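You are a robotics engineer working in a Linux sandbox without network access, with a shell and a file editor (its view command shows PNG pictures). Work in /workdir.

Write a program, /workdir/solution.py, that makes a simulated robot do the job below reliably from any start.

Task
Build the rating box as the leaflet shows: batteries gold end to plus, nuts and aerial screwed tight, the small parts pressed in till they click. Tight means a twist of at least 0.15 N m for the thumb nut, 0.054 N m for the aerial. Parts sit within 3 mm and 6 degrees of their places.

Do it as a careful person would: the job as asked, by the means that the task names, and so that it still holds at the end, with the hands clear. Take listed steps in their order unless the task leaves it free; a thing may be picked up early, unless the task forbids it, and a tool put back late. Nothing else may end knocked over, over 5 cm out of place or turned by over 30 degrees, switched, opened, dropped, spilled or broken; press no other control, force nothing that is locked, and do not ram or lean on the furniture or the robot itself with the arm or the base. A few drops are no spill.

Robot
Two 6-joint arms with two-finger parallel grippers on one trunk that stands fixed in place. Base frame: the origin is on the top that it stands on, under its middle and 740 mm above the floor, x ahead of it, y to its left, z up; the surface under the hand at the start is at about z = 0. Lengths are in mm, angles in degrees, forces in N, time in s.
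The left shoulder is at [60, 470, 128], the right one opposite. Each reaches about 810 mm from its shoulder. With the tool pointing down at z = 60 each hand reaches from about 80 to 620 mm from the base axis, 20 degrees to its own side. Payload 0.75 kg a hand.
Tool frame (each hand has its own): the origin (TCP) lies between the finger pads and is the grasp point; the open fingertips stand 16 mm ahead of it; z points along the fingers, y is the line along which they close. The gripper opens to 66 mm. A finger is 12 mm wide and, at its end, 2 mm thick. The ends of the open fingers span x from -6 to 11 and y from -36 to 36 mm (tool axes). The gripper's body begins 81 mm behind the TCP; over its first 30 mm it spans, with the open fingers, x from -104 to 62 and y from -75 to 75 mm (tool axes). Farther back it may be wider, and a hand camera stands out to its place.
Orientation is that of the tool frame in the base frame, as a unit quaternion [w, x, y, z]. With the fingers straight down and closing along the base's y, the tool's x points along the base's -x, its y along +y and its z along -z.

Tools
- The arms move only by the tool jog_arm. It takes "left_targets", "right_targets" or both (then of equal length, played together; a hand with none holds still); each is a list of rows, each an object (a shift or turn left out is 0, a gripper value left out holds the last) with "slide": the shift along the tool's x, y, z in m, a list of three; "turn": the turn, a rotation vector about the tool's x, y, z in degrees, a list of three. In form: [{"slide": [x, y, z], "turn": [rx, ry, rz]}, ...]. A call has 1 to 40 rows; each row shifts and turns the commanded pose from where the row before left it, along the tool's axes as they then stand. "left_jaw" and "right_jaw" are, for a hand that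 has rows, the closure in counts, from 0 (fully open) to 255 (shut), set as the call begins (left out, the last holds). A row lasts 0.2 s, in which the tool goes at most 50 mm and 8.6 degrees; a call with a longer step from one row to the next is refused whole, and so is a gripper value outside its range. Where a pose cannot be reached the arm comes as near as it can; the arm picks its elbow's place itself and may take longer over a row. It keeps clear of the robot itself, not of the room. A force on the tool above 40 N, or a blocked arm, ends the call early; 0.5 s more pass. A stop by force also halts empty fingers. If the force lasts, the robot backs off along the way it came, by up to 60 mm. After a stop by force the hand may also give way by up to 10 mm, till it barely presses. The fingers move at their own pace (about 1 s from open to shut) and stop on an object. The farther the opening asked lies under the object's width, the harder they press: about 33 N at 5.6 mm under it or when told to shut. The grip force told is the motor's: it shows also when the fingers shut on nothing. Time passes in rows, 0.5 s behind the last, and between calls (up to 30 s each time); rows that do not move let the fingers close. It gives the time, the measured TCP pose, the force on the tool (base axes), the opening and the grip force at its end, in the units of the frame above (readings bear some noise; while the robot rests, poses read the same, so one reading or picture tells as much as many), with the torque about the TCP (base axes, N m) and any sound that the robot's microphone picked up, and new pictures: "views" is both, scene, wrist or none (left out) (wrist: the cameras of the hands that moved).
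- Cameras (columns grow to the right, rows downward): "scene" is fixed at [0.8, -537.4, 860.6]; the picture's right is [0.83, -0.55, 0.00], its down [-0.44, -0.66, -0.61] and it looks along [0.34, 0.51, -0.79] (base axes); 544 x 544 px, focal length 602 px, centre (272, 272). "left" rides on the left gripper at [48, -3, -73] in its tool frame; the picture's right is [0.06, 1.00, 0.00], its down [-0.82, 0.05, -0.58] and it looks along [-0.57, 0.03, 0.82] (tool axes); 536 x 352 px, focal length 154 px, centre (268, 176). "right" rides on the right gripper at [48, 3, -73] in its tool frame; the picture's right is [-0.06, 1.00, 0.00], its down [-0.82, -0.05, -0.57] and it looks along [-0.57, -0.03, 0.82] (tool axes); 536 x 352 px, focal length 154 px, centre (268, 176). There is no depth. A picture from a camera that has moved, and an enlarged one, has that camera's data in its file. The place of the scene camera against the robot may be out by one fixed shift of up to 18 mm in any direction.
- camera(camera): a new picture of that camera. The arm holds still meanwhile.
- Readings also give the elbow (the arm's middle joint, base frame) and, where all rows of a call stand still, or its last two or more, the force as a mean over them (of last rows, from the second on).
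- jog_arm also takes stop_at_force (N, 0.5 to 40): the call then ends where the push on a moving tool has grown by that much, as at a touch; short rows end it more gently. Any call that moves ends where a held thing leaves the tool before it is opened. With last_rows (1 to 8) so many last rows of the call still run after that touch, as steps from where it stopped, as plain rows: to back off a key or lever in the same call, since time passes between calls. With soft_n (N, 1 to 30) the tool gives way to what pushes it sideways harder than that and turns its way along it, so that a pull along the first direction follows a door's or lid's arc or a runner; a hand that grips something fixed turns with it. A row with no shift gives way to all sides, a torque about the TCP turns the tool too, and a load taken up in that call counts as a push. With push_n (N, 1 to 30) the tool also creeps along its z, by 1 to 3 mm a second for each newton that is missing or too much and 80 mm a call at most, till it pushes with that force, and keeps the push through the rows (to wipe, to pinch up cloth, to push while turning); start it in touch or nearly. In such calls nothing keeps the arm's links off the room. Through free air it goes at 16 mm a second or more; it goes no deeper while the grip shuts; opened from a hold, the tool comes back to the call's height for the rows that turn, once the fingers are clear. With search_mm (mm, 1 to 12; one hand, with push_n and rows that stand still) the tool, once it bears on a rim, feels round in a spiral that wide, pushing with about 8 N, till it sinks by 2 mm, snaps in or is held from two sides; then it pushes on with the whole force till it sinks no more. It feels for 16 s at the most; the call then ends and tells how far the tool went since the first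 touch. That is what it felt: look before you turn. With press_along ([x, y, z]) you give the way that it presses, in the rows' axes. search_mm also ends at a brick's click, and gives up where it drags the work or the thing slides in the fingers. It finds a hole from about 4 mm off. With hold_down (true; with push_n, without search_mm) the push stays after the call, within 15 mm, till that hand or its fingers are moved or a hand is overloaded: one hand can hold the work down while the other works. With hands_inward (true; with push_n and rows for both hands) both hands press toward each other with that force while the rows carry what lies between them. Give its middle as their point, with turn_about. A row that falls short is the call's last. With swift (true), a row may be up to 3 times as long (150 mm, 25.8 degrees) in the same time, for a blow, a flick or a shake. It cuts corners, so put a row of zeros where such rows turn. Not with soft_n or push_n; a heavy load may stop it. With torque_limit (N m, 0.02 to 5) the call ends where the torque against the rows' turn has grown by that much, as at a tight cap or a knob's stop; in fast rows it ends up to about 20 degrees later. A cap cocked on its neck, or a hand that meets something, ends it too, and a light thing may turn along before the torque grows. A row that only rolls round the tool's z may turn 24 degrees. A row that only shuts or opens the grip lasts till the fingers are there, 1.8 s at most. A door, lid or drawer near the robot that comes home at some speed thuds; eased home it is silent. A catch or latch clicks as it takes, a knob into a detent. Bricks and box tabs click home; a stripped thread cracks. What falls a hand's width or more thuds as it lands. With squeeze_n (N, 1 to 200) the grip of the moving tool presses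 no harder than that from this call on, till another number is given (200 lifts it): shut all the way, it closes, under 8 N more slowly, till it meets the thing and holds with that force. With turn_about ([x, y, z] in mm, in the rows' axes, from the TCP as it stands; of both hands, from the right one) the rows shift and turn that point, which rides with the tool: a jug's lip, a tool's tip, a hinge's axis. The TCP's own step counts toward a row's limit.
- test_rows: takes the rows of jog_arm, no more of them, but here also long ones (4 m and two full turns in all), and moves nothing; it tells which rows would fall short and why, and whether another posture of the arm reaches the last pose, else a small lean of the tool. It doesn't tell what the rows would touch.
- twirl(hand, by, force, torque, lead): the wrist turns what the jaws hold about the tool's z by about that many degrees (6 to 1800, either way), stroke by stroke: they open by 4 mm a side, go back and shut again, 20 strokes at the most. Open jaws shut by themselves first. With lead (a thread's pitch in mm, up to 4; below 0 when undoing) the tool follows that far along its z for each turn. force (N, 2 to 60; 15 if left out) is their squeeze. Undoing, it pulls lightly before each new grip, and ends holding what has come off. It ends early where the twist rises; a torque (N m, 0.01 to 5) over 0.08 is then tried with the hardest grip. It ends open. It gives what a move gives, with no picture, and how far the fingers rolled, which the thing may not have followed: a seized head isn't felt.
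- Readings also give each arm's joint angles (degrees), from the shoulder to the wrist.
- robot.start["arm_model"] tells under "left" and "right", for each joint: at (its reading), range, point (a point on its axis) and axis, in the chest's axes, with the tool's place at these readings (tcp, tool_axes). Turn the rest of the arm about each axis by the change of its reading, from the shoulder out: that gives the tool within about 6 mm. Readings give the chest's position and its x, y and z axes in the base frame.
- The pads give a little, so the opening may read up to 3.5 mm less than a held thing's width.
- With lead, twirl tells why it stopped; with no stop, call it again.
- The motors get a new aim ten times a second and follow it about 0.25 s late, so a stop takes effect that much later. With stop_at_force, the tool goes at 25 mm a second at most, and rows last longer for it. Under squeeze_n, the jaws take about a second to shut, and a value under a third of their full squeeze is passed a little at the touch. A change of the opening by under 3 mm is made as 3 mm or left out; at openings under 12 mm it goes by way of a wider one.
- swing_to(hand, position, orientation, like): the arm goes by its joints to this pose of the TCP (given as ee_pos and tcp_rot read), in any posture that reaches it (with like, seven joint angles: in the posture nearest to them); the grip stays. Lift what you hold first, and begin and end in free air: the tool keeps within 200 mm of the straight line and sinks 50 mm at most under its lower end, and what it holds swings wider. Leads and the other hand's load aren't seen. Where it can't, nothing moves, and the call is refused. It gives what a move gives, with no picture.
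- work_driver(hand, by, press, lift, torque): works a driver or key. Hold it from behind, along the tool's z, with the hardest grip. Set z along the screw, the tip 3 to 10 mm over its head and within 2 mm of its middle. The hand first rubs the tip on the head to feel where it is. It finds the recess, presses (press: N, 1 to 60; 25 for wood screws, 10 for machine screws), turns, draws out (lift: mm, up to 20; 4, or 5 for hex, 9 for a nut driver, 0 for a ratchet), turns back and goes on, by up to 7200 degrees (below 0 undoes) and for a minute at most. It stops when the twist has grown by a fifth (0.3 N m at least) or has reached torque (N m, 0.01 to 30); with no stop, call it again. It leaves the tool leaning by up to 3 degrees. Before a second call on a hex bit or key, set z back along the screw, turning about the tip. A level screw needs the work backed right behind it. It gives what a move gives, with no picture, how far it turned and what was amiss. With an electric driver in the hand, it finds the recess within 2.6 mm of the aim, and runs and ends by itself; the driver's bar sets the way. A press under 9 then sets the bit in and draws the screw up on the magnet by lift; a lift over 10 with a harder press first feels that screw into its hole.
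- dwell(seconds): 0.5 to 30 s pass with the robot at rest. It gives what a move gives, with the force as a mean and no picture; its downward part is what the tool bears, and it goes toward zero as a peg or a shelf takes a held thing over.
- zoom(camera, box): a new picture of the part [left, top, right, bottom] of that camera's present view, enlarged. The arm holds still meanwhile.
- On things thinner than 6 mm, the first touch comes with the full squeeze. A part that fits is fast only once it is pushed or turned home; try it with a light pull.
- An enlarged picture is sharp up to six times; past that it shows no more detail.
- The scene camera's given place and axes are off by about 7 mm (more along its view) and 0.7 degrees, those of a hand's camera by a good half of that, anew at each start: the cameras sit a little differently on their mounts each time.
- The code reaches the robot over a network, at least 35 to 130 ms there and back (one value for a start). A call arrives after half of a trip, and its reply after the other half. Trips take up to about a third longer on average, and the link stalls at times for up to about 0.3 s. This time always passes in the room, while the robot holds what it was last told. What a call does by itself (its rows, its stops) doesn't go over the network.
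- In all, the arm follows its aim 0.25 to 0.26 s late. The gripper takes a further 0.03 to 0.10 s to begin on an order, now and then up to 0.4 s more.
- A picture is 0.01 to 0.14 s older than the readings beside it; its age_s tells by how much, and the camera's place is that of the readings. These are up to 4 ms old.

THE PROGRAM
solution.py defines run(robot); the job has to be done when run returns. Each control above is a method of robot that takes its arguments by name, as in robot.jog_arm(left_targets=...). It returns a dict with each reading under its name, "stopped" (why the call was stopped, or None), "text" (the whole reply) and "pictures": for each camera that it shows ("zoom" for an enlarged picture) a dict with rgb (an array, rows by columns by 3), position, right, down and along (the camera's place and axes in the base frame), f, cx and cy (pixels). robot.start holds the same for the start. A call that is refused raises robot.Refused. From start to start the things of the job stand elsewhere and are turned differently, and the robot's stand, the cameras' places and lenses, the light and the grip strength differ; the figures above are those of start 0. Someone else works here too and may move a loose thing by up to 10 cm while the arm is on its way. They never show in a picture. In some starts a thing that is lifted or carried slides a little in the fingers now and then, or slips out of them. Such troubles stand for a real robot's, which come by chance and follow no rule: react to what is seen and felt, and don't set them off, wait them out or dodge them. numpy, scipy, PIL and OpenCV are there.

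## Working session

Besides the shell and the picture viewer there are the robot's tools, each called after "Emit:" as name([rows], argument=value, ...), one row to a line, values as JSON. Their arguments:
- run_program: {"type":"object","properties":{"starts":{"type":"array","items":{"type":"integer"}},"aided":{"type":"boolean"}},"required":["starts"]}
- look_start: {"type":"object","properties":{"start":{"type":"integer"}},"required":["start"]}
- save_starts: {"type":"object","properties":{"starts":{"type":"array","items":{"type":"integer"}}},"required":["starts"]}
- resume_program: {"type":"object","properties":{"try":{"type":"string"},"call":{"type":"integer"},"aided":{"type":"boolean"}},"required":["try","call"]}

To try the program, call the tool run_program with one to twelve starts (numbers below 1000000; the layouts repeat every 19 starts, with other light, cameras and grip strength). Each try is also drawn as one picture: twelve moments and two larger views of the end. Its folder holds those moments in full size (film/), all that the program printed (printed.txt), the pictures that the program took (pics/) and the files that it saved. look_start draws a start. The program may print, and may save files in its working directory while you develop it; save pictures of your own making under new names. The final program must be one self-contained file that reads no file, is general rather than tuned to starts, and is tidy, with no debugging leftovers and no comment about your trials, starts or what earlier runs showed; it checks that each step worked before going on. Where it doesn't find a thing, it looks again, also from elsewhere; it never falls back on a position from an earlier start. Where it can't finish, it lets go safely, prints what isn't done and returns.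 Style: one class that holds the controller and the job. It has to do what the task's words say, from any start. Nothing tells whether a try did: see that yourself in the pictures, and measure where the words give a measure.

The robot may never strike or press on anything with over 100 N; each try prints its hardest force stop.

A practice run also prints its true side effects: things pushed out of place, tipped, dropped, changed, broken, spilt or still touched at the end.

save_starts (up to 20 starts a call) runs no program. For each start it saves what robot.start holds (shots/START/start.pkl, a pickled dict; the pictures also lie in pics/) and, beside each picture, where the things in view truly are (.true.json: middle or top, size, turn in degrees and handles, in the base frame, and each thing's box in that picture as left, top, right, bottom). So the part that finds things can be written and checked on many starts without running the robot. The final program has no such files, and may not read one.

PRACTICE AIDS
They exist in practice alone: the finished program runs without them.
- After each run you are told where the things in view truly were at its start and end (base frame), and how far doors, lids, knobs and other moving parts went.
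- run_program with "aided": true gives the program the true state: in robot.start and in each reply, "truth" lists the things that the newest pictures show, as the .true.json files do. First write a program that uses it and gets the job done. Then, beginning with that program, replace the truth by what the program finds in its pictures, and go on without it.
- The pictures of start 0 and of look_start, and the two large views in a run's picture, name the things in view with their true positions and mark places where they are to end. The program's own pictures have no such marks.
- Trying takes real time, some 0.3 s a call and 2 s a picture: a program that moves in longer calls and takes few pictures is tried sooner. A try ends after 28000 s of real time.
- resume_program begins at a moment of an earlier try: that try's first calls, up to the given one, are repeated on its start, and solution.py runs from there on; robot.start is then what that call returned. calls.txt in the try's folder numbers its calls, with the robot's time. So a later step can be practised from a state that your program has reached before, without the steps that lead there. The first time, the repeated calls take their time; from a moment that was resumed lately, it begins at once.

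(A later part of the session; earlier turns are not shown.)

Emit:
run_program(starts=[89,90,91,92,93,94,95,96,97,98,99,100])

```text
start 89: the program ran to its end; ended at 1630 s after 690 calls; force stops 0; side effects: none; picture: runs/069_start89/film.png
truly, at the start (base frame, mm): rating box chassis middle [273.0, 67.0, 33.0], turned -91.0 degrees; circuit board middle [192.0, 282.0, 22.0], turned -94.0 degrees; rating box hood middle [414.0, -116.0, 28.0], turned 98.0 degrees; battery middle [364.0, 313.0, 15.0], turned -84.0 degrees; battery middle [414.0, 317.0, 15.0], turned -84.0 degrees; radio module middle [132.0, -113.0, 8.0], turned 94.0 degrees; buzzer middle [199.0, -122.0, 8.0], turned 164.0 degrees; thumb nut middle [171.0, 46.0, 9.0], turned 106.0 degrees; thumb nut middle [99.0, -180.0, 9.0], turned -36.0 degrees; red push button middle [191.0, -16.0, 12.0], turned -104.0 degrees; orange push button middle [289.0, -273.0, 12.0], turned -14.0 degrees; yellow push button middle [299.0, -215.0, 12.0], turned 173.0 degrees; green push button middle [427.0, 94.0, 12.0], turned 147.0 degrees; blue push button middle [216.0, -298.0, 12.0], turned 29.0 degrees; volume knob middle [203.0, 150.0, 9.0], turned -162.0 degrees; lamp lens middle [351.0, -50.0, 10.0], turned 2.0 degrees
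truly, at the end (base frame, mm): rating box chassis middle [272.0, 67.0, 33.0], turned -92.0 degrees; circuit board middle [270.0, 7.0, 24.0], turned -92.0 degrees; rating box hood middle [272.0, 68.0, 37.0], turned -92.0 degrees; battery middle [276.0, 175.0, 21.0], turned -92.0 degrees; battery middle [274.0, 111.0, 21.0], turned -92.0 degrees; buzzer middle [269.0, -21.0, 31.0], turned 150.0 degrees; thumb nut middle [278.0, 219.0, 62.0], turned 104.0 degrees; thumb nut middle [267.0, -85.0, 62.0], turned -116.0 degrees; red push button middle [279.0, 142.0, 54.0], turned -150.0 degrees; orange push button middle [278.0, 107.0, 54.0], turned -46.0 degrees; yellow push button middle [276.0, 72.0, 54.0], turned -159.0 degrees; green push button middle [275.0, 37.0, 54.0], turned 159.0 degrees; blue push button middle [274.0, 2.0, 54.0], turned 58.0 degrees; volume knob middle [280.0, 181.0, 62.0], turned 142.0 degrees; lamp lens middle [273.0, -30.0, 58.0], turned 175.0 degrees; aerial middle [272.0, -54.0, 90.0], turned 91.0 degrees
The rating box is built.

start 90: the program ran to its end; ended at 2085 s after 886 calls; force stops 0; side effects: none; picture: runs/069_start90/film.png
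truly, at the start (base frame, mm): rating box chassis middle [362.0, 137.0, 33.0], turned -88.0 degrees; circuit board middle [207.0, 428.0, 22.0], turned -95.0 degrees; rating box hood middle [485.0, 165.0, 28.0], turned 89.0 degrees; battery middle [426.0, 419.0, 15.0], turned -119.0 degrees; battery middle [469.0, 395.0, 15.0], turned -119.0 degrees; radio module middle [191.0, 107.0, 8.0], turned 126.0 degrees; buzzer middle [109.0, 41.0, 8.0], turned -12.0 degrees; thumb nut middle [85.0, 182.0, 9.0], turned -146.0 degrees; thumb nut middle [250.0, 17.0, 9.0], turned -140.0 degrees; red push button middle [208.0, -289.0, 12.0], turned -73.0 degrees; orange push button middle [384.0, -112.0, 12.0], turned 6.0 degrees; yellow push button middle [539.0, -166.0, 12.0], turned -146.0 degrees; green push button middle [466.0, -160.0, 12.0], turned -98.0 degrees; blue push button middle [326.0, -79.0, 12.0], turned 165.0 degrees; volume knob middle [105.0, -61.0, 9.0], turned 140.0 degrees; lamp lens middle [273.0, -51.0, 10.0], turned 105.0 degrees
truly, at the end (base frame, mm): rating box chassis middle [359.0, 138.0, 33.0], turned -88.0 degrees; circuit board middle [361.0, 78.0, 24.0], turned -89.0 degrees; rating box hood middle [359.0, 138.0, 37.0], turned -88.0 degrees; battery middle [356.0, 246.0, 21.0], turned -89.0 degrees; thumb nut middle [363.0, -14.0, 62.0], turned 46.0 degrees; red push button middle [361.0, 212.0, 54.0], turned -42.0 degrees; orange push button middle [362.0, 177.0, 54.0], turned -47.0 degrees; yellow push button middle [363.0, 142.0, 54.0], turned -159.0 degrees; green push button middle [364.0, 107.0, 54.0], turned 26.0 degrees; blue push button middle [365.0, 72.0, 54.0], turned 163.0 degrees; volume knob middle [359.0, 251.0, 62.0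], turned 170.0 degrees; lamp lens middle [366.0, 41.0, 58.0], turned 136.0 degrees; aerial middle [366.0, 17.0, 90.0], turned 82.0 degrees; board rest middle [206.0, 428.0, 9.0], turned -95.0 degrees; module holder middle [255.0, 250.0, 6.0], turned -90.0 degrees; cell cradle middle [444.0, 409.0, 5.0], turned -119.0 degrees
aerial: the aerial did not stay in its place
The rating box is built.

start 91: the program ran to its end; ended at 1489 s after 661 calls; force stops 0; side effects: none; picture: runs/069_start91/film.png
truly, at the start (base frame, mm): rating box chassis middle [340.0, -32.0, 33.0], turned 92.0 degrees; circuit board middle [247.0, 323.0, 22.0], turned -69.0 degrees; rating box hood middle [440.0, 70.0, 28.0], turned -90.0 degrees; battery middle [326.0, 287.0, 15.0], turned -95.0 degrees; battery middle [375.0, 283.0, 15.0], turned -95.0 degrees; radio module middle [474.0, 340.0, 8.0], turned 121.0 degrees; buzzer middle [497.0, 38.0, 8.0], turned -8.0 degrees; thumb nut middle [90.0, -51.0, 9.0], turned 145.0 degrees; thumb nut middle [139.0, 268.0, 9.0], turned -11.0 degrees; red push button middle [504.0, -170.0, 12.0], turned -60.0 degrees; orange push button middle [259.0, -126.0, 12.0], turned -83.0 degrees; yellow push button middle [149.0, -157.0, 12.0], turned 68.0 degrees; green push button middle [394.0, -284.0, 12.0], turned -178.0 degrees; blue push button middle [206.0, 15.0, 12.0], turned 53.0 degrees; volume knob middle [153.0, -300.0, 9.0], turned -134.0 degrees; lamp lens middle [217.0, 113.0, 10.0], turned 177.0 degrees
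truly, at the end (base frame, mm): rating box chassis middle [339.0, -32.0, 33.0], turned 92.0 degrees; circuit board middle [336.0, 29.0, 24.0], turned 92.0 degrees; rating box hood middle [339.0, -31.0, 37.0], turned 92.0 degrees; battery middle [341.0, -76.0, 22.0], turned 92.0 degrees; battery middle [343.0, -140.0, 22.0], turned 93.0 degrees; buzzer middle [335.0, 57.0, 31.0], turned -74.0 degrees; thumb nut middle [345.0, -184.0, 62.0], turned -165.0 degrees; thumb nut middle [333.0, 120.0, 62.0], turned -122.0 degrees; red push button middle [338.0, -106.0, 54.0], turned 16.0 degrees; orange push button middle [336.0, -71.0, 54.0], turned -25.0 degrees; yellow push button middle [335.0, -36.0, 54.0], turned 73.0 degrees; green push button middle [334.0, -1.0, 54.0], turned -116.0 degrees; blue push button middle [332.0, 34.0, 54.0], turned 57.0 degrees; volume knob middle [339.0, -144.0, 62.0], turned -132.0 degrees; lamp lens middle [331.0, 66.0, 58.0], turned -99.0 degrees; aerial middle [330.0, 90.0, 90.0], turned 83.0 degrees
The rating box is built.

start 92: the program ran to its end; ended at 2103 s after 846 calls; force stops 1, the hardest at 85 N; side effects: none; picture: runs/069_start92/film.png
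truly, at the start (base frame, mm): rating box chassis middle [265.0, 20.0, 33.0], turned -90.0 degrees; circuit board middle [167.0, 269.0, 22.0], turned -61.0 degrees; rating box hood middle [379.0, -244.0, 28.0], turned 91.0 degrees; battery middle [399.0, 282.0, 15.0], turned -68.0 degrees; battery middle [446.0, 300.0, 15.0], turned -68.0 degrees; radio module middle [362.0, -20.0, 8.0], turned -154.0 degrees; buzzer middle [274.0, 296.0, 8.0], turned -129.0 degrees; thumb nut middle [194.0, 27.0, 9.0], turned 48.0 degrees; thumb nut middle [185.0, -101.0, 9.0], turned -171.0 degrees; red push button middle [111.0, -239.0, 12.0], turned 150.0 degrees; orange push button middle [273.0, -309.0, 12.0], turned -16.0 degrees; yellow push button middle [166.0, -260.0, 12.0], turned -116.0 degrees; green push button middle [304.0, -244.0, 12.0], turned 48.0 degrees; blue push button middle [205.0, -190.0, 12.0], turned -49.0 degrees; volume knob middle [427.0, 84.0, 9.0], turned 142.0 degrees; lamp lens middle [146.0, -9.0, 10.0], turned -58.0 degrees
truly, at the end (base frame, mm): rating box chassis middle [263.0, 21.0, 33.0], turned -90.0 degrees; rating box hood middle [263.0, 20.0, 37.0], turned -90.0 degrees; battery middle [263.0, 128.0, 21.0], turned -90.0 degrees; battery middle [263.0, 64.0, 21.0], turned -90.0 degrees; radio module middle [263.0, -15.0, 31.0], turned -90.0 degrees; buzzer middle [263.0, -67.0, 31.0], turned 141.0 degrees; thumb nut middle [263.0, 173.0, 62.0], turned -137.0 degrees; thumb nut middle [263.0, -131.0, 62.0], turned 168.0 degrees; red push button middle [267.0, 94.0, 54.0], turned -120.0 degrees; orange push button middle [267.0, 59.0, 54.0], turned 78.0 degrees; yellow push button middle [267.0, 24.0, 54.0], turned -103.0 degrees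; green push button middle [267.0, -11.0, 54.0], turned 91.0 degrees; blue push button middle [267.0, -46.0, 54.0], turned -56.0 degrees; volume knob middle [267.0, 133.0, 62.0], turned -115.0 degrees; lamp lens middle [505.0, -390.0, 10.0], turned -109.0 degrees; aerial middle [127.0, -158.0, 42.0], turned -146.0 degrees
lens: the fingers missed the lens
lens: the lens would not go in
lens: the lens is nowhere to be seen
lens: the left arm was stopped: stopped in row 23 (left hand): the force on the tool passed its limit at 85 N (the readings are from after the stop); the commanded pose is now the measured one
lens: no hand can bring the lens to its place
lens: no hand can bring the lens to its place
lens: no hand can bring the lens to its place
lens: no hand can bring the lens to its place
lens: no hand can bring the lens to its place
lens: no hand can bring the lens to its place
lens: no hand can bring the lens to its place
lens: no hand can bring the lens to its place
lens: no hand can bring the lens to its place
lens: no hand can bring the lens to its place
Giving up: the lens could not be fitted
Not fitted: lens, aerial.

start 93: the program ran to its end; ended at 2072 s after 863 calls; force stops 0; side effects: none; picture: runs/069_start93/film.png
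truly, at the start (base frame, mm): rating box chassis middle [359.0, 139.0, 33.0], turned -101.0 degrees; circuit board middle [275.0, 411.0, 22.0], turned -77.0 degrees; rating box hood middle [480.0, 79.0, 28.0], turned -90.0 degrees; battery middle [391.0, 404.0, 15.0], turned -83.0 degrees; battery middle [440.0, 410.0, 15.0], turned -83.0 degrees; radio module middle [201.0, 344.0, 8.0], turned -122.0 degrees; buzzer middle [296.0, 509.0, 8.0], turned 62.0 degrees; thumb nut middle [202.0, -117.0, 9.0], turned 92.0 degrees; thumb nut middle [338.0, 378.0, 9.0], turned -90.0 degrees; red push button middle [188.0, -328.0, 12.0], turned -113.0 degrees; orange push button middle [561.0, -127.0, 12.0], turned -121.0 degrees; yellow push button middle [247.0, -236.0, 12.0], turned 115.0 degrees; green push button middle [395.0, -293.0, 12.0], turned 128.0 degrees; blue push button middle [180.0, -47.0, 12.0], turned 79.0 degrees; volume knob middle [271.0, -162.0, 9.0], turned 141.0 degrees; lamp lens middle [247.0, 86.0, 10.0], turned -68.0 degrees
truly, at the end (base frame, mm): rating box chassis middle [359.0, 139.0, 33.0], turned -101.0 degrees; circuit board middle [347.0, 81.0, 24.0], turned -101.0 degrees; rating box hood middle [359.0, 140.0, 37.0], turned -101.0 degrees; battery middle [380.0, 245.0, 21.0], turned -101.0 degrees; battery middle [367.0, 182.0, 21.0], turned -101.0 degrees; radio module middle [352.0, 104.0, 32.0], turned 79.0 degrees; buzzer middle [342.0, 53.0, 31.0], turned -16.0 degrees; thumb nut middle [330.0, -10.0, 62.0], turned 45.0 degrees; thumb nut middle [388.0, 288.0, 62.0], turned 133.0 degrees; red push button middle [377.0, 212.0, 54.0], turned -140.0 degrees; orange push button middle [370.0, 177.0, 54.0], turned -101.0 degrees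; yellow push button middle [363.0, 143.0, 54.0], turned -166.0 degrees; green push button middle [357.0, 109.0, 54.0], turned 93.0 degrees; blue push button middle [350.0, 74.0, 54.0], turned 69.0 degrees; volume knob middle [384.0, 250.0, 62.0], turned 101.0 degrees; lamp lens middle [344.0, 43.0, 58.0], turned 120.0 degrees
aerial: a pose is out of reach
The rating box is built.

start 94: the program ran to its end; ended at 1670 s after 722 calls; force stops 0; side effects: none; picture: runs/069_start94/film.png
truly, at the start (base frame, mm): rating box chassis middle [361.0, -28.0, 33.0], turned 97.0 degrees; circuit board middle [174.0, 254.0, 22.0], turned -88.0 degrees; rating box hood middle [481.0, 40.0, 28.0], turned -91.0 degrees; battery middle [461.0, 303.0, 15.0], turned -67.0 degrees; battery middle [507.0, 323.0, 15.0], turned -67.0 degrees; radio module middle [250.0, -88.0, 8.0], turned -166.0 degrees; buzzer middle [269.0, 313.0, 8.0], turned 88.0 degrees; thumb nut middle [335.0, 267.0, 9.0], turned 45.0 degrees; thumb nut middle [422.0, -248.0, 9.0], turned 172.0 degrees; red push button middle [540.0, -329.0, 12.0], turned -34.0 degrees; orange push button middle [92.0, -71.0, 12.0], turned -177.0 degrees; yellow push button middle [256.0, -324.0, 12.0], turned 149.0 degrees; green push button middle [490.0, -213.0, 12.0], turned -99.0 degrees; blue push button middle [165.0, 32.0, 12.0], turned 157.0 degrees; volume knob middle [131.0, -256.0, 9.0], turned -146.0 degrees; lamp lens middle [368.0, -466.0, 10.0], turned 179.0 degrees
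truly, at the end (base frame, mm): rating box chassis middle [359.0, -29.0, 33.0], turned 97.0 degrees; rating box hood middle [360.0, -29.0, 37.0], turned 97.0 degrees; radio module middle [355.0, 7.0, 31.0], turned 98.0 degrees; buzzer middle [348.0, 58.0, 31.0], turned 77.0 degrees; thumb nut middle [341.0, 121.0, 62.0], turned -16.0 degrees; thumb nut middle [378.0, -180.0, 62.0], turned 155.0 degrees; red push button middle [364.0, -103.0, 54.0], turned 37.0 degrees; orange push button middle [360.0, -68.0, 54.0], turned -68.0 degrees; yellow push button middle [356.0, -34.0, 54.0], turned -159.0 degrees; green push button middle [352.0, 1.0, 54.0], turned -48.0 degrees; blue push button middle [348.0, 36.0, 54.0], turned -165.0 degrees; volume knob middle [369.0, -142.0, 62.0], turned -155.0 degrees; lamp lens middle [344.0, 68.0, 58.0], turned 8.0 degrees; aerial middle [341.0, 92.0, 90.0], turned 122.0 degrees; board rest middle [174.0, 254.0, 9.0], turned -89.0 degrees; aerial holder middle [354.0, -270.0, 6.0], turned -104.0 degrees
blue: the blue is not where it was
The rating box is built.

start 95: the program ran to its end; ended at 1686 s after 749 calls; force stops 0; side effects: none; picture: runs/069_start95/film.png
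truly, at the start (base frame, mm): rating box chassis middle [363.0, 20.0, 33.0], turned -83.0 degrees; circuit board middle [309.0, 278.0, 22.0], turned -78.0 degrees; rating box hood middle [491.0, 26.0, 28.0], turned -88.0 degrees; battery middle [385.0, 309.0, 15.0], turned -77.0 degrees; battery middle [434.0, 320.0, 15.0], turned -77.0 degrees; radio module middle [129.0, 310.0, 8.0], turned -27.0 degrees; buzzer middle [198.0, 73.0, 8.0], turned -68.0 degrees; thumb nut middle [132.0, 98.0, 9.0], turned 162.0 degrees; thumb nut middle [186.0, 240.0, 9.0], turned -13.0 degrees; red push button middle [260.0, -108.0, 12.0], turned -95.0 degrees; orange push button middle [515.0, -377.0, 12.0], turned 170.0 degrees; yellow push button middle [415.0, -296.0, 12.0], turned 139.0 degrees; green push button middle [222.0, -285.0, 12.0], turned 146.0 degrees; blue push button middle [436.0, -383.0, 12.0], turned 160.0 degrees; volume knob middle [228.0, -176.0, 9.0], turned -62.0 degrees; lamp lens middle [249.0, 43.0, 10.0], turned -14.0 degrees
truly, at the end (base frame, mm): rating box chassis middle [361.0, 20.0, 33.0], turned -83.0 degrees; circuit board middle [368.0, -40.0, 24.0], turned -83.0 degrees; rating box hood middle [361.0, 21.0, 37.0], turned -83.0 degrees; battery middle [347.0, 127.0, 21.0], turned -82.0 degrees; buzzer middle [372.0, -68.0, 31.0], turned -90.0 degrees; thumb nut middle [380.0, -131.0, 62.0], turned -177.0 degrees; thumb nut middle [342.0, 171.0, 62.0], turned -35.0 degrees; red push button middle [355.0, 95.0, 54.0], turned -85.0 degrees; orange push button middle [360.0, 60.0, 54.0], turned -156.0 degrees; yellow push button middle [364.0, 25.0, 54.0], turned -167.0 degrees; green push button middle [369.0, -10.0, 54.0], turned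 94.0 degrees; blue push button middle [373.0, -44.0, 54.0], turned -133.0 degrees; volume knob middle [350.0, 133.0, 62.0], turned -80.0 degrees; lamp lens middle [377.0, -76.0, 58.0], turned -55.0 degrees; aerial middle [380.0, -100.0, 90.0], turned 87.0 degrees; board rest middle [309.0, 278.0, 9.0], turned -78.0 degrees
lens: the right camera does not show the lens
lens: the right camera does not show the lens
lens: the right camera does not show the lens
The rating box is built.

start 96: the program ran to its end; ended at 1864 s after 798 calls; force stops 0; side effects: none; picture: runs/069_start96/film.png
truly, at the start (base frame, mm): rating box chassis middle [321.0, -67.0, 33.0], turned -92.0 degrees; circuit board middle [206.0, 241.0, 22.0], turned -110.0 degrees; rating box hood middle [423.0, -17.0, 28.0], turned -92.0 degrees; battery middle [361.0, 235.0, 15.0], turned -116.0 degrees; battery middle [406.0, 213.0, 15.0], turned -116.0 degrees; radio module middle [489.0, 126.0, 8.0], turned -164.0 degrees; buzzer middle [241.0, 7.0, 8.0], turned 63.0 degrees; thumb nut middle [87.0, -34.0, 9.0], turned -54.0 degrees; thumb nut middle [178.0, 0.0, 9.0], turned -150.0 degrees; red push button middle [247.0, -376.0, 12.0], turned 155.0 degrees; orange push button middle [190.0, -159.0, 12.0], turned 32.0 degrees; yellow push button middle [204.0, -102.0, 12.0], turned 133.0 degrees; green push button middle [349.0, -508.0, 12.0], turned 175.0 degrees; blue push button middle [468.0, -226.0, 12.0], turned -8.0 degrees; volume knob middle [418.0, -228.0, 9.0], turned -152.0 degrees; lamp lens middle [276.0, -475.0, 10.0], turned 166.0 degrees
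truly, at the end (base frame, mm): rating box chassis middle [320.0, -68.0, 33.0], turned -92.0 degrees; rating box hood middle [319.0, -69.0, 37.0], turned -92.0 degrees; battery middle [321.0, -24.0, 22.0], turned -92.0 degrees; battery middle [324.0, 40.0, 21.0], turned -92.0 degrees; radio module middle [318.0, -105.0, 31.0], turned -93.0 degrees; thumb nut middle [314.0, -220.0, 62.0], turned -73.0 degrees; thumb nut middle [325.0, 84.0, 62.0], turned 86.0 degrees; red push button middle [326.0, 5.0, 54.0], turned 101.0 degrees; orange push button middle [325.0, -30.0, 54.0], turned 32.0 degrees; yellow push button middle [323.0, -65.0, 54.0], turned 132.0 degrees; green push button middle [322.0, -100.0, 54.0], turned -117.0 degrees; blue push button middle [321.0, -135.0, 54.0], turned -84.0 degrees; volume knob middle [327.0, 44.0, 62.0], turned -96.0 degrees; lamp lens middle [320.0, -167.0, 58.0], turned -129.0 degrees; aerial middle [319.0, -191.0, 90.0], turned 161.0 degrees; aerial holder middle [213.0, -295.0, 6.0], turned -100.0 degrees
radio: the fingers missed the radio
The rating box is built.

start 97: the program ran to its end; ended at 2071 s after 846 calls; force stops 0; side effects: none; picture: runs/069_start97/film.png
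truly, at the start (base frame, mm): rating box chassis middle [296.0, 46.0, 33.0], turned 90.0 degrees; circuit board middle [232.0, 347.0, 22.0], turned -108.0 degrees; rating box hood middle [393.0, 8.0, 28.0], turned 89.0 degrees; battery middle [373.0, 258.0, 15.0], turned -94.0 degrees; battery middle [423.0, 255.0, 15.0], turned -94.0 degrees; radio module middle [356.0, 328.0, 8.0], turned 180.0 degrees; buzzer middle [468.0, 161.0, 8.0], turned 106.0 degrees; thumb nut middle [134.0, -181.0, 9.0], turned -107.0 degrees; thumb nut middle [282.0, -194.0, 9.0], turned -138.0 degrees; red push button middle [337.0, -233.0, 12.0], turned 146.0 degrees; orange push button middle [92.0, -297.0, 12.0], turned 159.0 degrees; yellow push button middle [410.0, -228.0, 12.0], turned 18.0 degrees; green push button middle [196.0, 2.0, 12.0], turned -51.0 degrees; blue push button middle [503.0, -268.0, 12.0], turned 147.0 degrees; volume knob middle [312.0, -350.0, 9.0], turned 124.0 degrees; aerial middle [217.0, -252.0, 42.0], turned -155.0 degrees
truly, at the end (base frame, mm): rating box chassis middle [294.0, 47.0, 33.0], turned 90.0 degrees; circuit board middle [293.0, 107.0, 24.0], turned 90.0 degrees; rating box hood middle [294.0, 46.0, 37.0], turned 90.0 degrees; battery middle [293.0, -61.0, 21.0], turned 89.0 degrees; battery middle [293.0, 3.0, 21.0], turned 89.0 degrees; radio module middle [293.0, 83.0, 31.0], turned 89.0 degrees; buzzer middle [293.0, 135.0, 31.0], turned 43.0 degrees; thumb nut middle [294.0, 199.0, 62.0], turned 144.0 degrees; thumb nut middle [293.0, -105.0, 62.0], turned -159.0 degrees; red push button middle [290.0, -28.0, 54.0], turned 177.0 degrees; orange push button middle [290.0, 7.0, 54.0], turned 16.0 degrees; yellow push button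 middle [290.0, 42.0, 54.0], turned 79.0 degrees; green push button middle [290.0, 77.0, 54.0], turned -53.0 degrees; blue push button middle [290.0, 112.0, 54.0], turned -154.0 degrees; volume knob middle [289.0, -67.0, 62.0], turned 159.0 degrees; lamp lens middle [290.0, 144.0, 58.0], turned 176.0 degrees
radio: the radio would not go in
The rating box is built.

start 98: the program ran to its end; ended at 1502 s after 668 calls; force stops 0; side effects: none; picture: runs/069_start98/film.png
truly, at the start (base frame, mm): rating box chassis middle [315.0, 88.0, 33.0], turned -88.0 degrees; circuit board middle [178.0, 341.0, 22.0], turned -75.0 degrees; rating box hood middle [408.0, -7.0, 28.0], turned -92.0 degrees; battery middle [430.0, 322.0, 15.0], turned -77.0 degrees; battery middle [479.0, 334.0, 15.0], turned -77.0 degrees; radio module middle [266.0, 311.0, 8.0], turned 0.0 degrees; buzzer middle [258.0, -146.0, 8.0], turned -137.0 degrees; thumb nut middle [310.0, -130.0, 9.0], turned 48.0 degrees; thumb nut middle [160.0, 122.0, 9.0], turned 67.0 degrees; red push button middle [140.0, -239.0, 12.0], turned -126.0 degrees; orange push button middle [473.0, -240.0, 12.0], turned 63.0 degrees; yellow push button middle [385.0, -293.0, 12.0], turned 105.0 degrees; green push button middle [220.0, 68.0, 12.0], turned -22.0 degrees; blue push button middle [135.0, -46.0, 12.0], turned 28.0 degrees; volume knob middle [133.0, -169.0, 9.0], turned -47.0 degrees; lamp lens middle [149.0, 61.0, 10.0], turned 150.0 degrees
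truly, at the end (base frame, mm): rating box chassis middle [314.0, 88.0, 33.0], turned -88.0 degrees; circuit board middle [316.0, 28.0, 24.0], turned -88.0 degrees; rating box hood middle [314.0, 88.0, 37.0], turned -88.0 degrees; battery middle [312.0, 132.0, 21.0], turned -88.0 degrees; radio module middle [315.0, 52.0, 32.0], turned 93.0 degrees; buzzer middle [317.0, 0.0, 31.0], turned -120.0 degrees; thumb nut middle [320.0, -64.0, 62.0], turned -96.0 degrees; thumb nut middle [307.0, 240.0, 62.0], turned 56.0 degrees; red push button middle [314.0, 162.0, 54.0], turned 55.0 degrees; orange push button middle [316.0, 128.0, 54.0], turned -157.0 degrees; yellow push button middle [317.0, 93.0, 54.0], turned 88.0 degrees; green push button middle [319.0, 58.0, 54.0], turned -18.0 degrees; blue push button middle [320.0, 23.0, 54.0], turned 35.0 degrees; volume knob middle [313.0, 201.0, 62.0], turned -44.0 degrees; lamp lens middle [322.0, -9.0, 58.0], turned -43.0 degrees; aerial middle [323.0, -33.0, 90.0], turned 67.0 degrees
red: the red is not where it was
The rating box is built.

start 99: the program ran to its end; ended at 1473 s after 658 calls; force stops 0; side effects: none; picture: runs/069_start99/film.png
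truly, at the start (base frame, mm): rating box chassis middle [241.0, -2.0, 33.0], turned -88.0 degrees; circuit board middle [174.0, 294.0, 22.0], turned -122.0 degrees; rating box hood middle [397.0, -5.0, 28.0], turned -93.0 degrees; battery middle [286.0, 302.0, 15.0], turned -114.0 degrees; battery middle [331.0, 282.0, 15.0], turned -114.0 degrees; radio module middle [117.0, -35.0, 8.0], turned -144.0 degrees; buzzer middle [423.0, 261.0, 8.0], turned -76.0 degrees; thumb nut middle [66.0, -76.0, 9.0], turned -93.0 degrees; red push button middle [224.0, -254.0, 12.0], turned 176.0 degrees; orange push button middle [386.0, -254.0, 12.0], turned -131.0 degrees; yellow push button middle [7.0, -115.0, 12.0], turned 88.0 degrees; green push button middle [161.0, -349.0, 12.0], turned -29.0 degrees; blue push button middle [250.0, -361.0, 12.0], turned -5.0 degrees; volume knob middle [-3.0, 119.0, 9.0], turned -178.0 degrees; lamp lens middle [342.0, -34.0, 10.0], turned 6.0 degrees; aerial middle [89.0, -187.0, 42.0], turned 156.0 degrees
truly, at the end (base frame, mm): rating box chassis middle [241.0, -4.0, 33.0], turned -88.0 degrees; circuit board middle [243.0, -63.0, 24.0], turned -88.0 degrees; rating box hood middle [241.0, -3.0, 37.0], turned -88.0 degrees; battery middle [239.0, 40.0, 21.0], turned -88.0 degrees; battery middle [237.0, 104.0, 21.0], turned -88.0 degrees; buzzer middle [244.0, -91.0, 31.0], turned -120.0 degrees; thumb nut middle [235.0, 148.0, 62.0], turned -141.0 degrees; thumb nut middle [246.0, -155.0, 62.0], turned -163.0 degrees; red push button middle [242.0, 71.0, 54.0], turned -112.0 degrees; orange push button middle [243.0, 36.0, 54.0], turned -86.0 degrees; yellow push button middle [245.0, 1.0, 54.0], turned -59.0 degrees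; green push button middle [246.0, -34.0, 54.0], turned 33.0 degrees; blue push button middle [247.0, -69.0, 54.0], turned 43.0 degrees; volume knob middle [241.0, 110.0, 62.0], turned 6.0 degrees; lamp lens middle [248.0, -101.0, 58.0], turned -22.0 degrees; aerial middle [249.0, -125.0, 90.0], turned 103.0 degrees
nut: the nut is not where it was
The rating box is built.

start 100: the program ran to its end; ended at 1606 s after 700 calls; force stops 0; side effects: none; picture: runs/069_start100/film.png
truly, at the start (base frame, mm): rating box chassis middle [340.0, -39.0, 33.0], turned -90.0 degrees; rating box hood middle [440.0, -80.0, 28.0], turned -90.0 degrees; battery middle [349.0, 230.0, 15.0], turned -94.0 degrees; battery middle [399.0, 227.0, 15.0], turned -94.0 degrees; radio module middle [220.0, -37.0, 8.0], turned 165.0 degrees; buzzer middle [328.0, 163.0, 8.0], turned -149.0 degrees; thumb nut middle [272.0, -309.0, 9.0], turned -178.0 degrees; thumb nut middle [215.0, -150.0, 9.0], turned 7.0 degrees; red push button middle [457.0, -400.0, 12.0], turned 101.0 degrees; orange push button middle [87.0, -335.0, 12.0], turned -73.0 degrees; yellow push button middle [440.0, -312.0, 12.0], turned 131.0 degrees; green push button middle [277.0, -438.0, 12.0], turned -136.0 degrees; blue push button middle [454.0, -471.0, 12.0], turned 11.0 degrees; volume knob middle [359.0, -387.0, 9.0], turned -159.0 degrees; lamp lens middle [156.0, -61.0, 10.0], turned -112.0 degrees; aerial middle [128.0, -255.0, 42.0], turned 166.0 degrees
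truly, at the end (base frame, mm): rating box chassis middle [338.0, -40.0, 33.0], turned -90.0 degrees; rating box hood middle [339.0, -40.0, 37.0], turned -90.0 degrees; battery middle [338.0, 68.0, 21.0], turned -89.0 degrees; battery middle [338.0, 4.0, 22.0], turned -89.0 degrees; radio module middle [338.0, -75.0, 31.0], turned -90.0 degrees; buzzer middle [339.0, -127.0, 31.0], turned -117.0 degrees; thumb nut middle [339.0, -192.0, 62.0], turned 114.0 degrees; thumb nut middle [338.0, 112.0, 62.0], turned -100.0 degrees; red push button middle [342.0, 34.0, 54.0], turned 144.0 degrees; orange push button middle [342.0, -1.0, 54.0], turned 137.0 degrees; yellow push button middle [343.0, -36.0, 54.0], turned 145.0 degrees; green push button middle [343.0, -71.0, 54.0], turned -55.0 degrees; blue push button middle [343.0, -106.0, 54.0], turned 91.0 degrees; volume knob middle [342.0, 73.0, 62.0], turned -174.0 degrees; lamp lens middle [343.0, -138.0, 58.0], turned -141.0 degrees; aerial middle [343.0, -162.0, 90.0], turned 109.0 degrees
The rating box is built.
```

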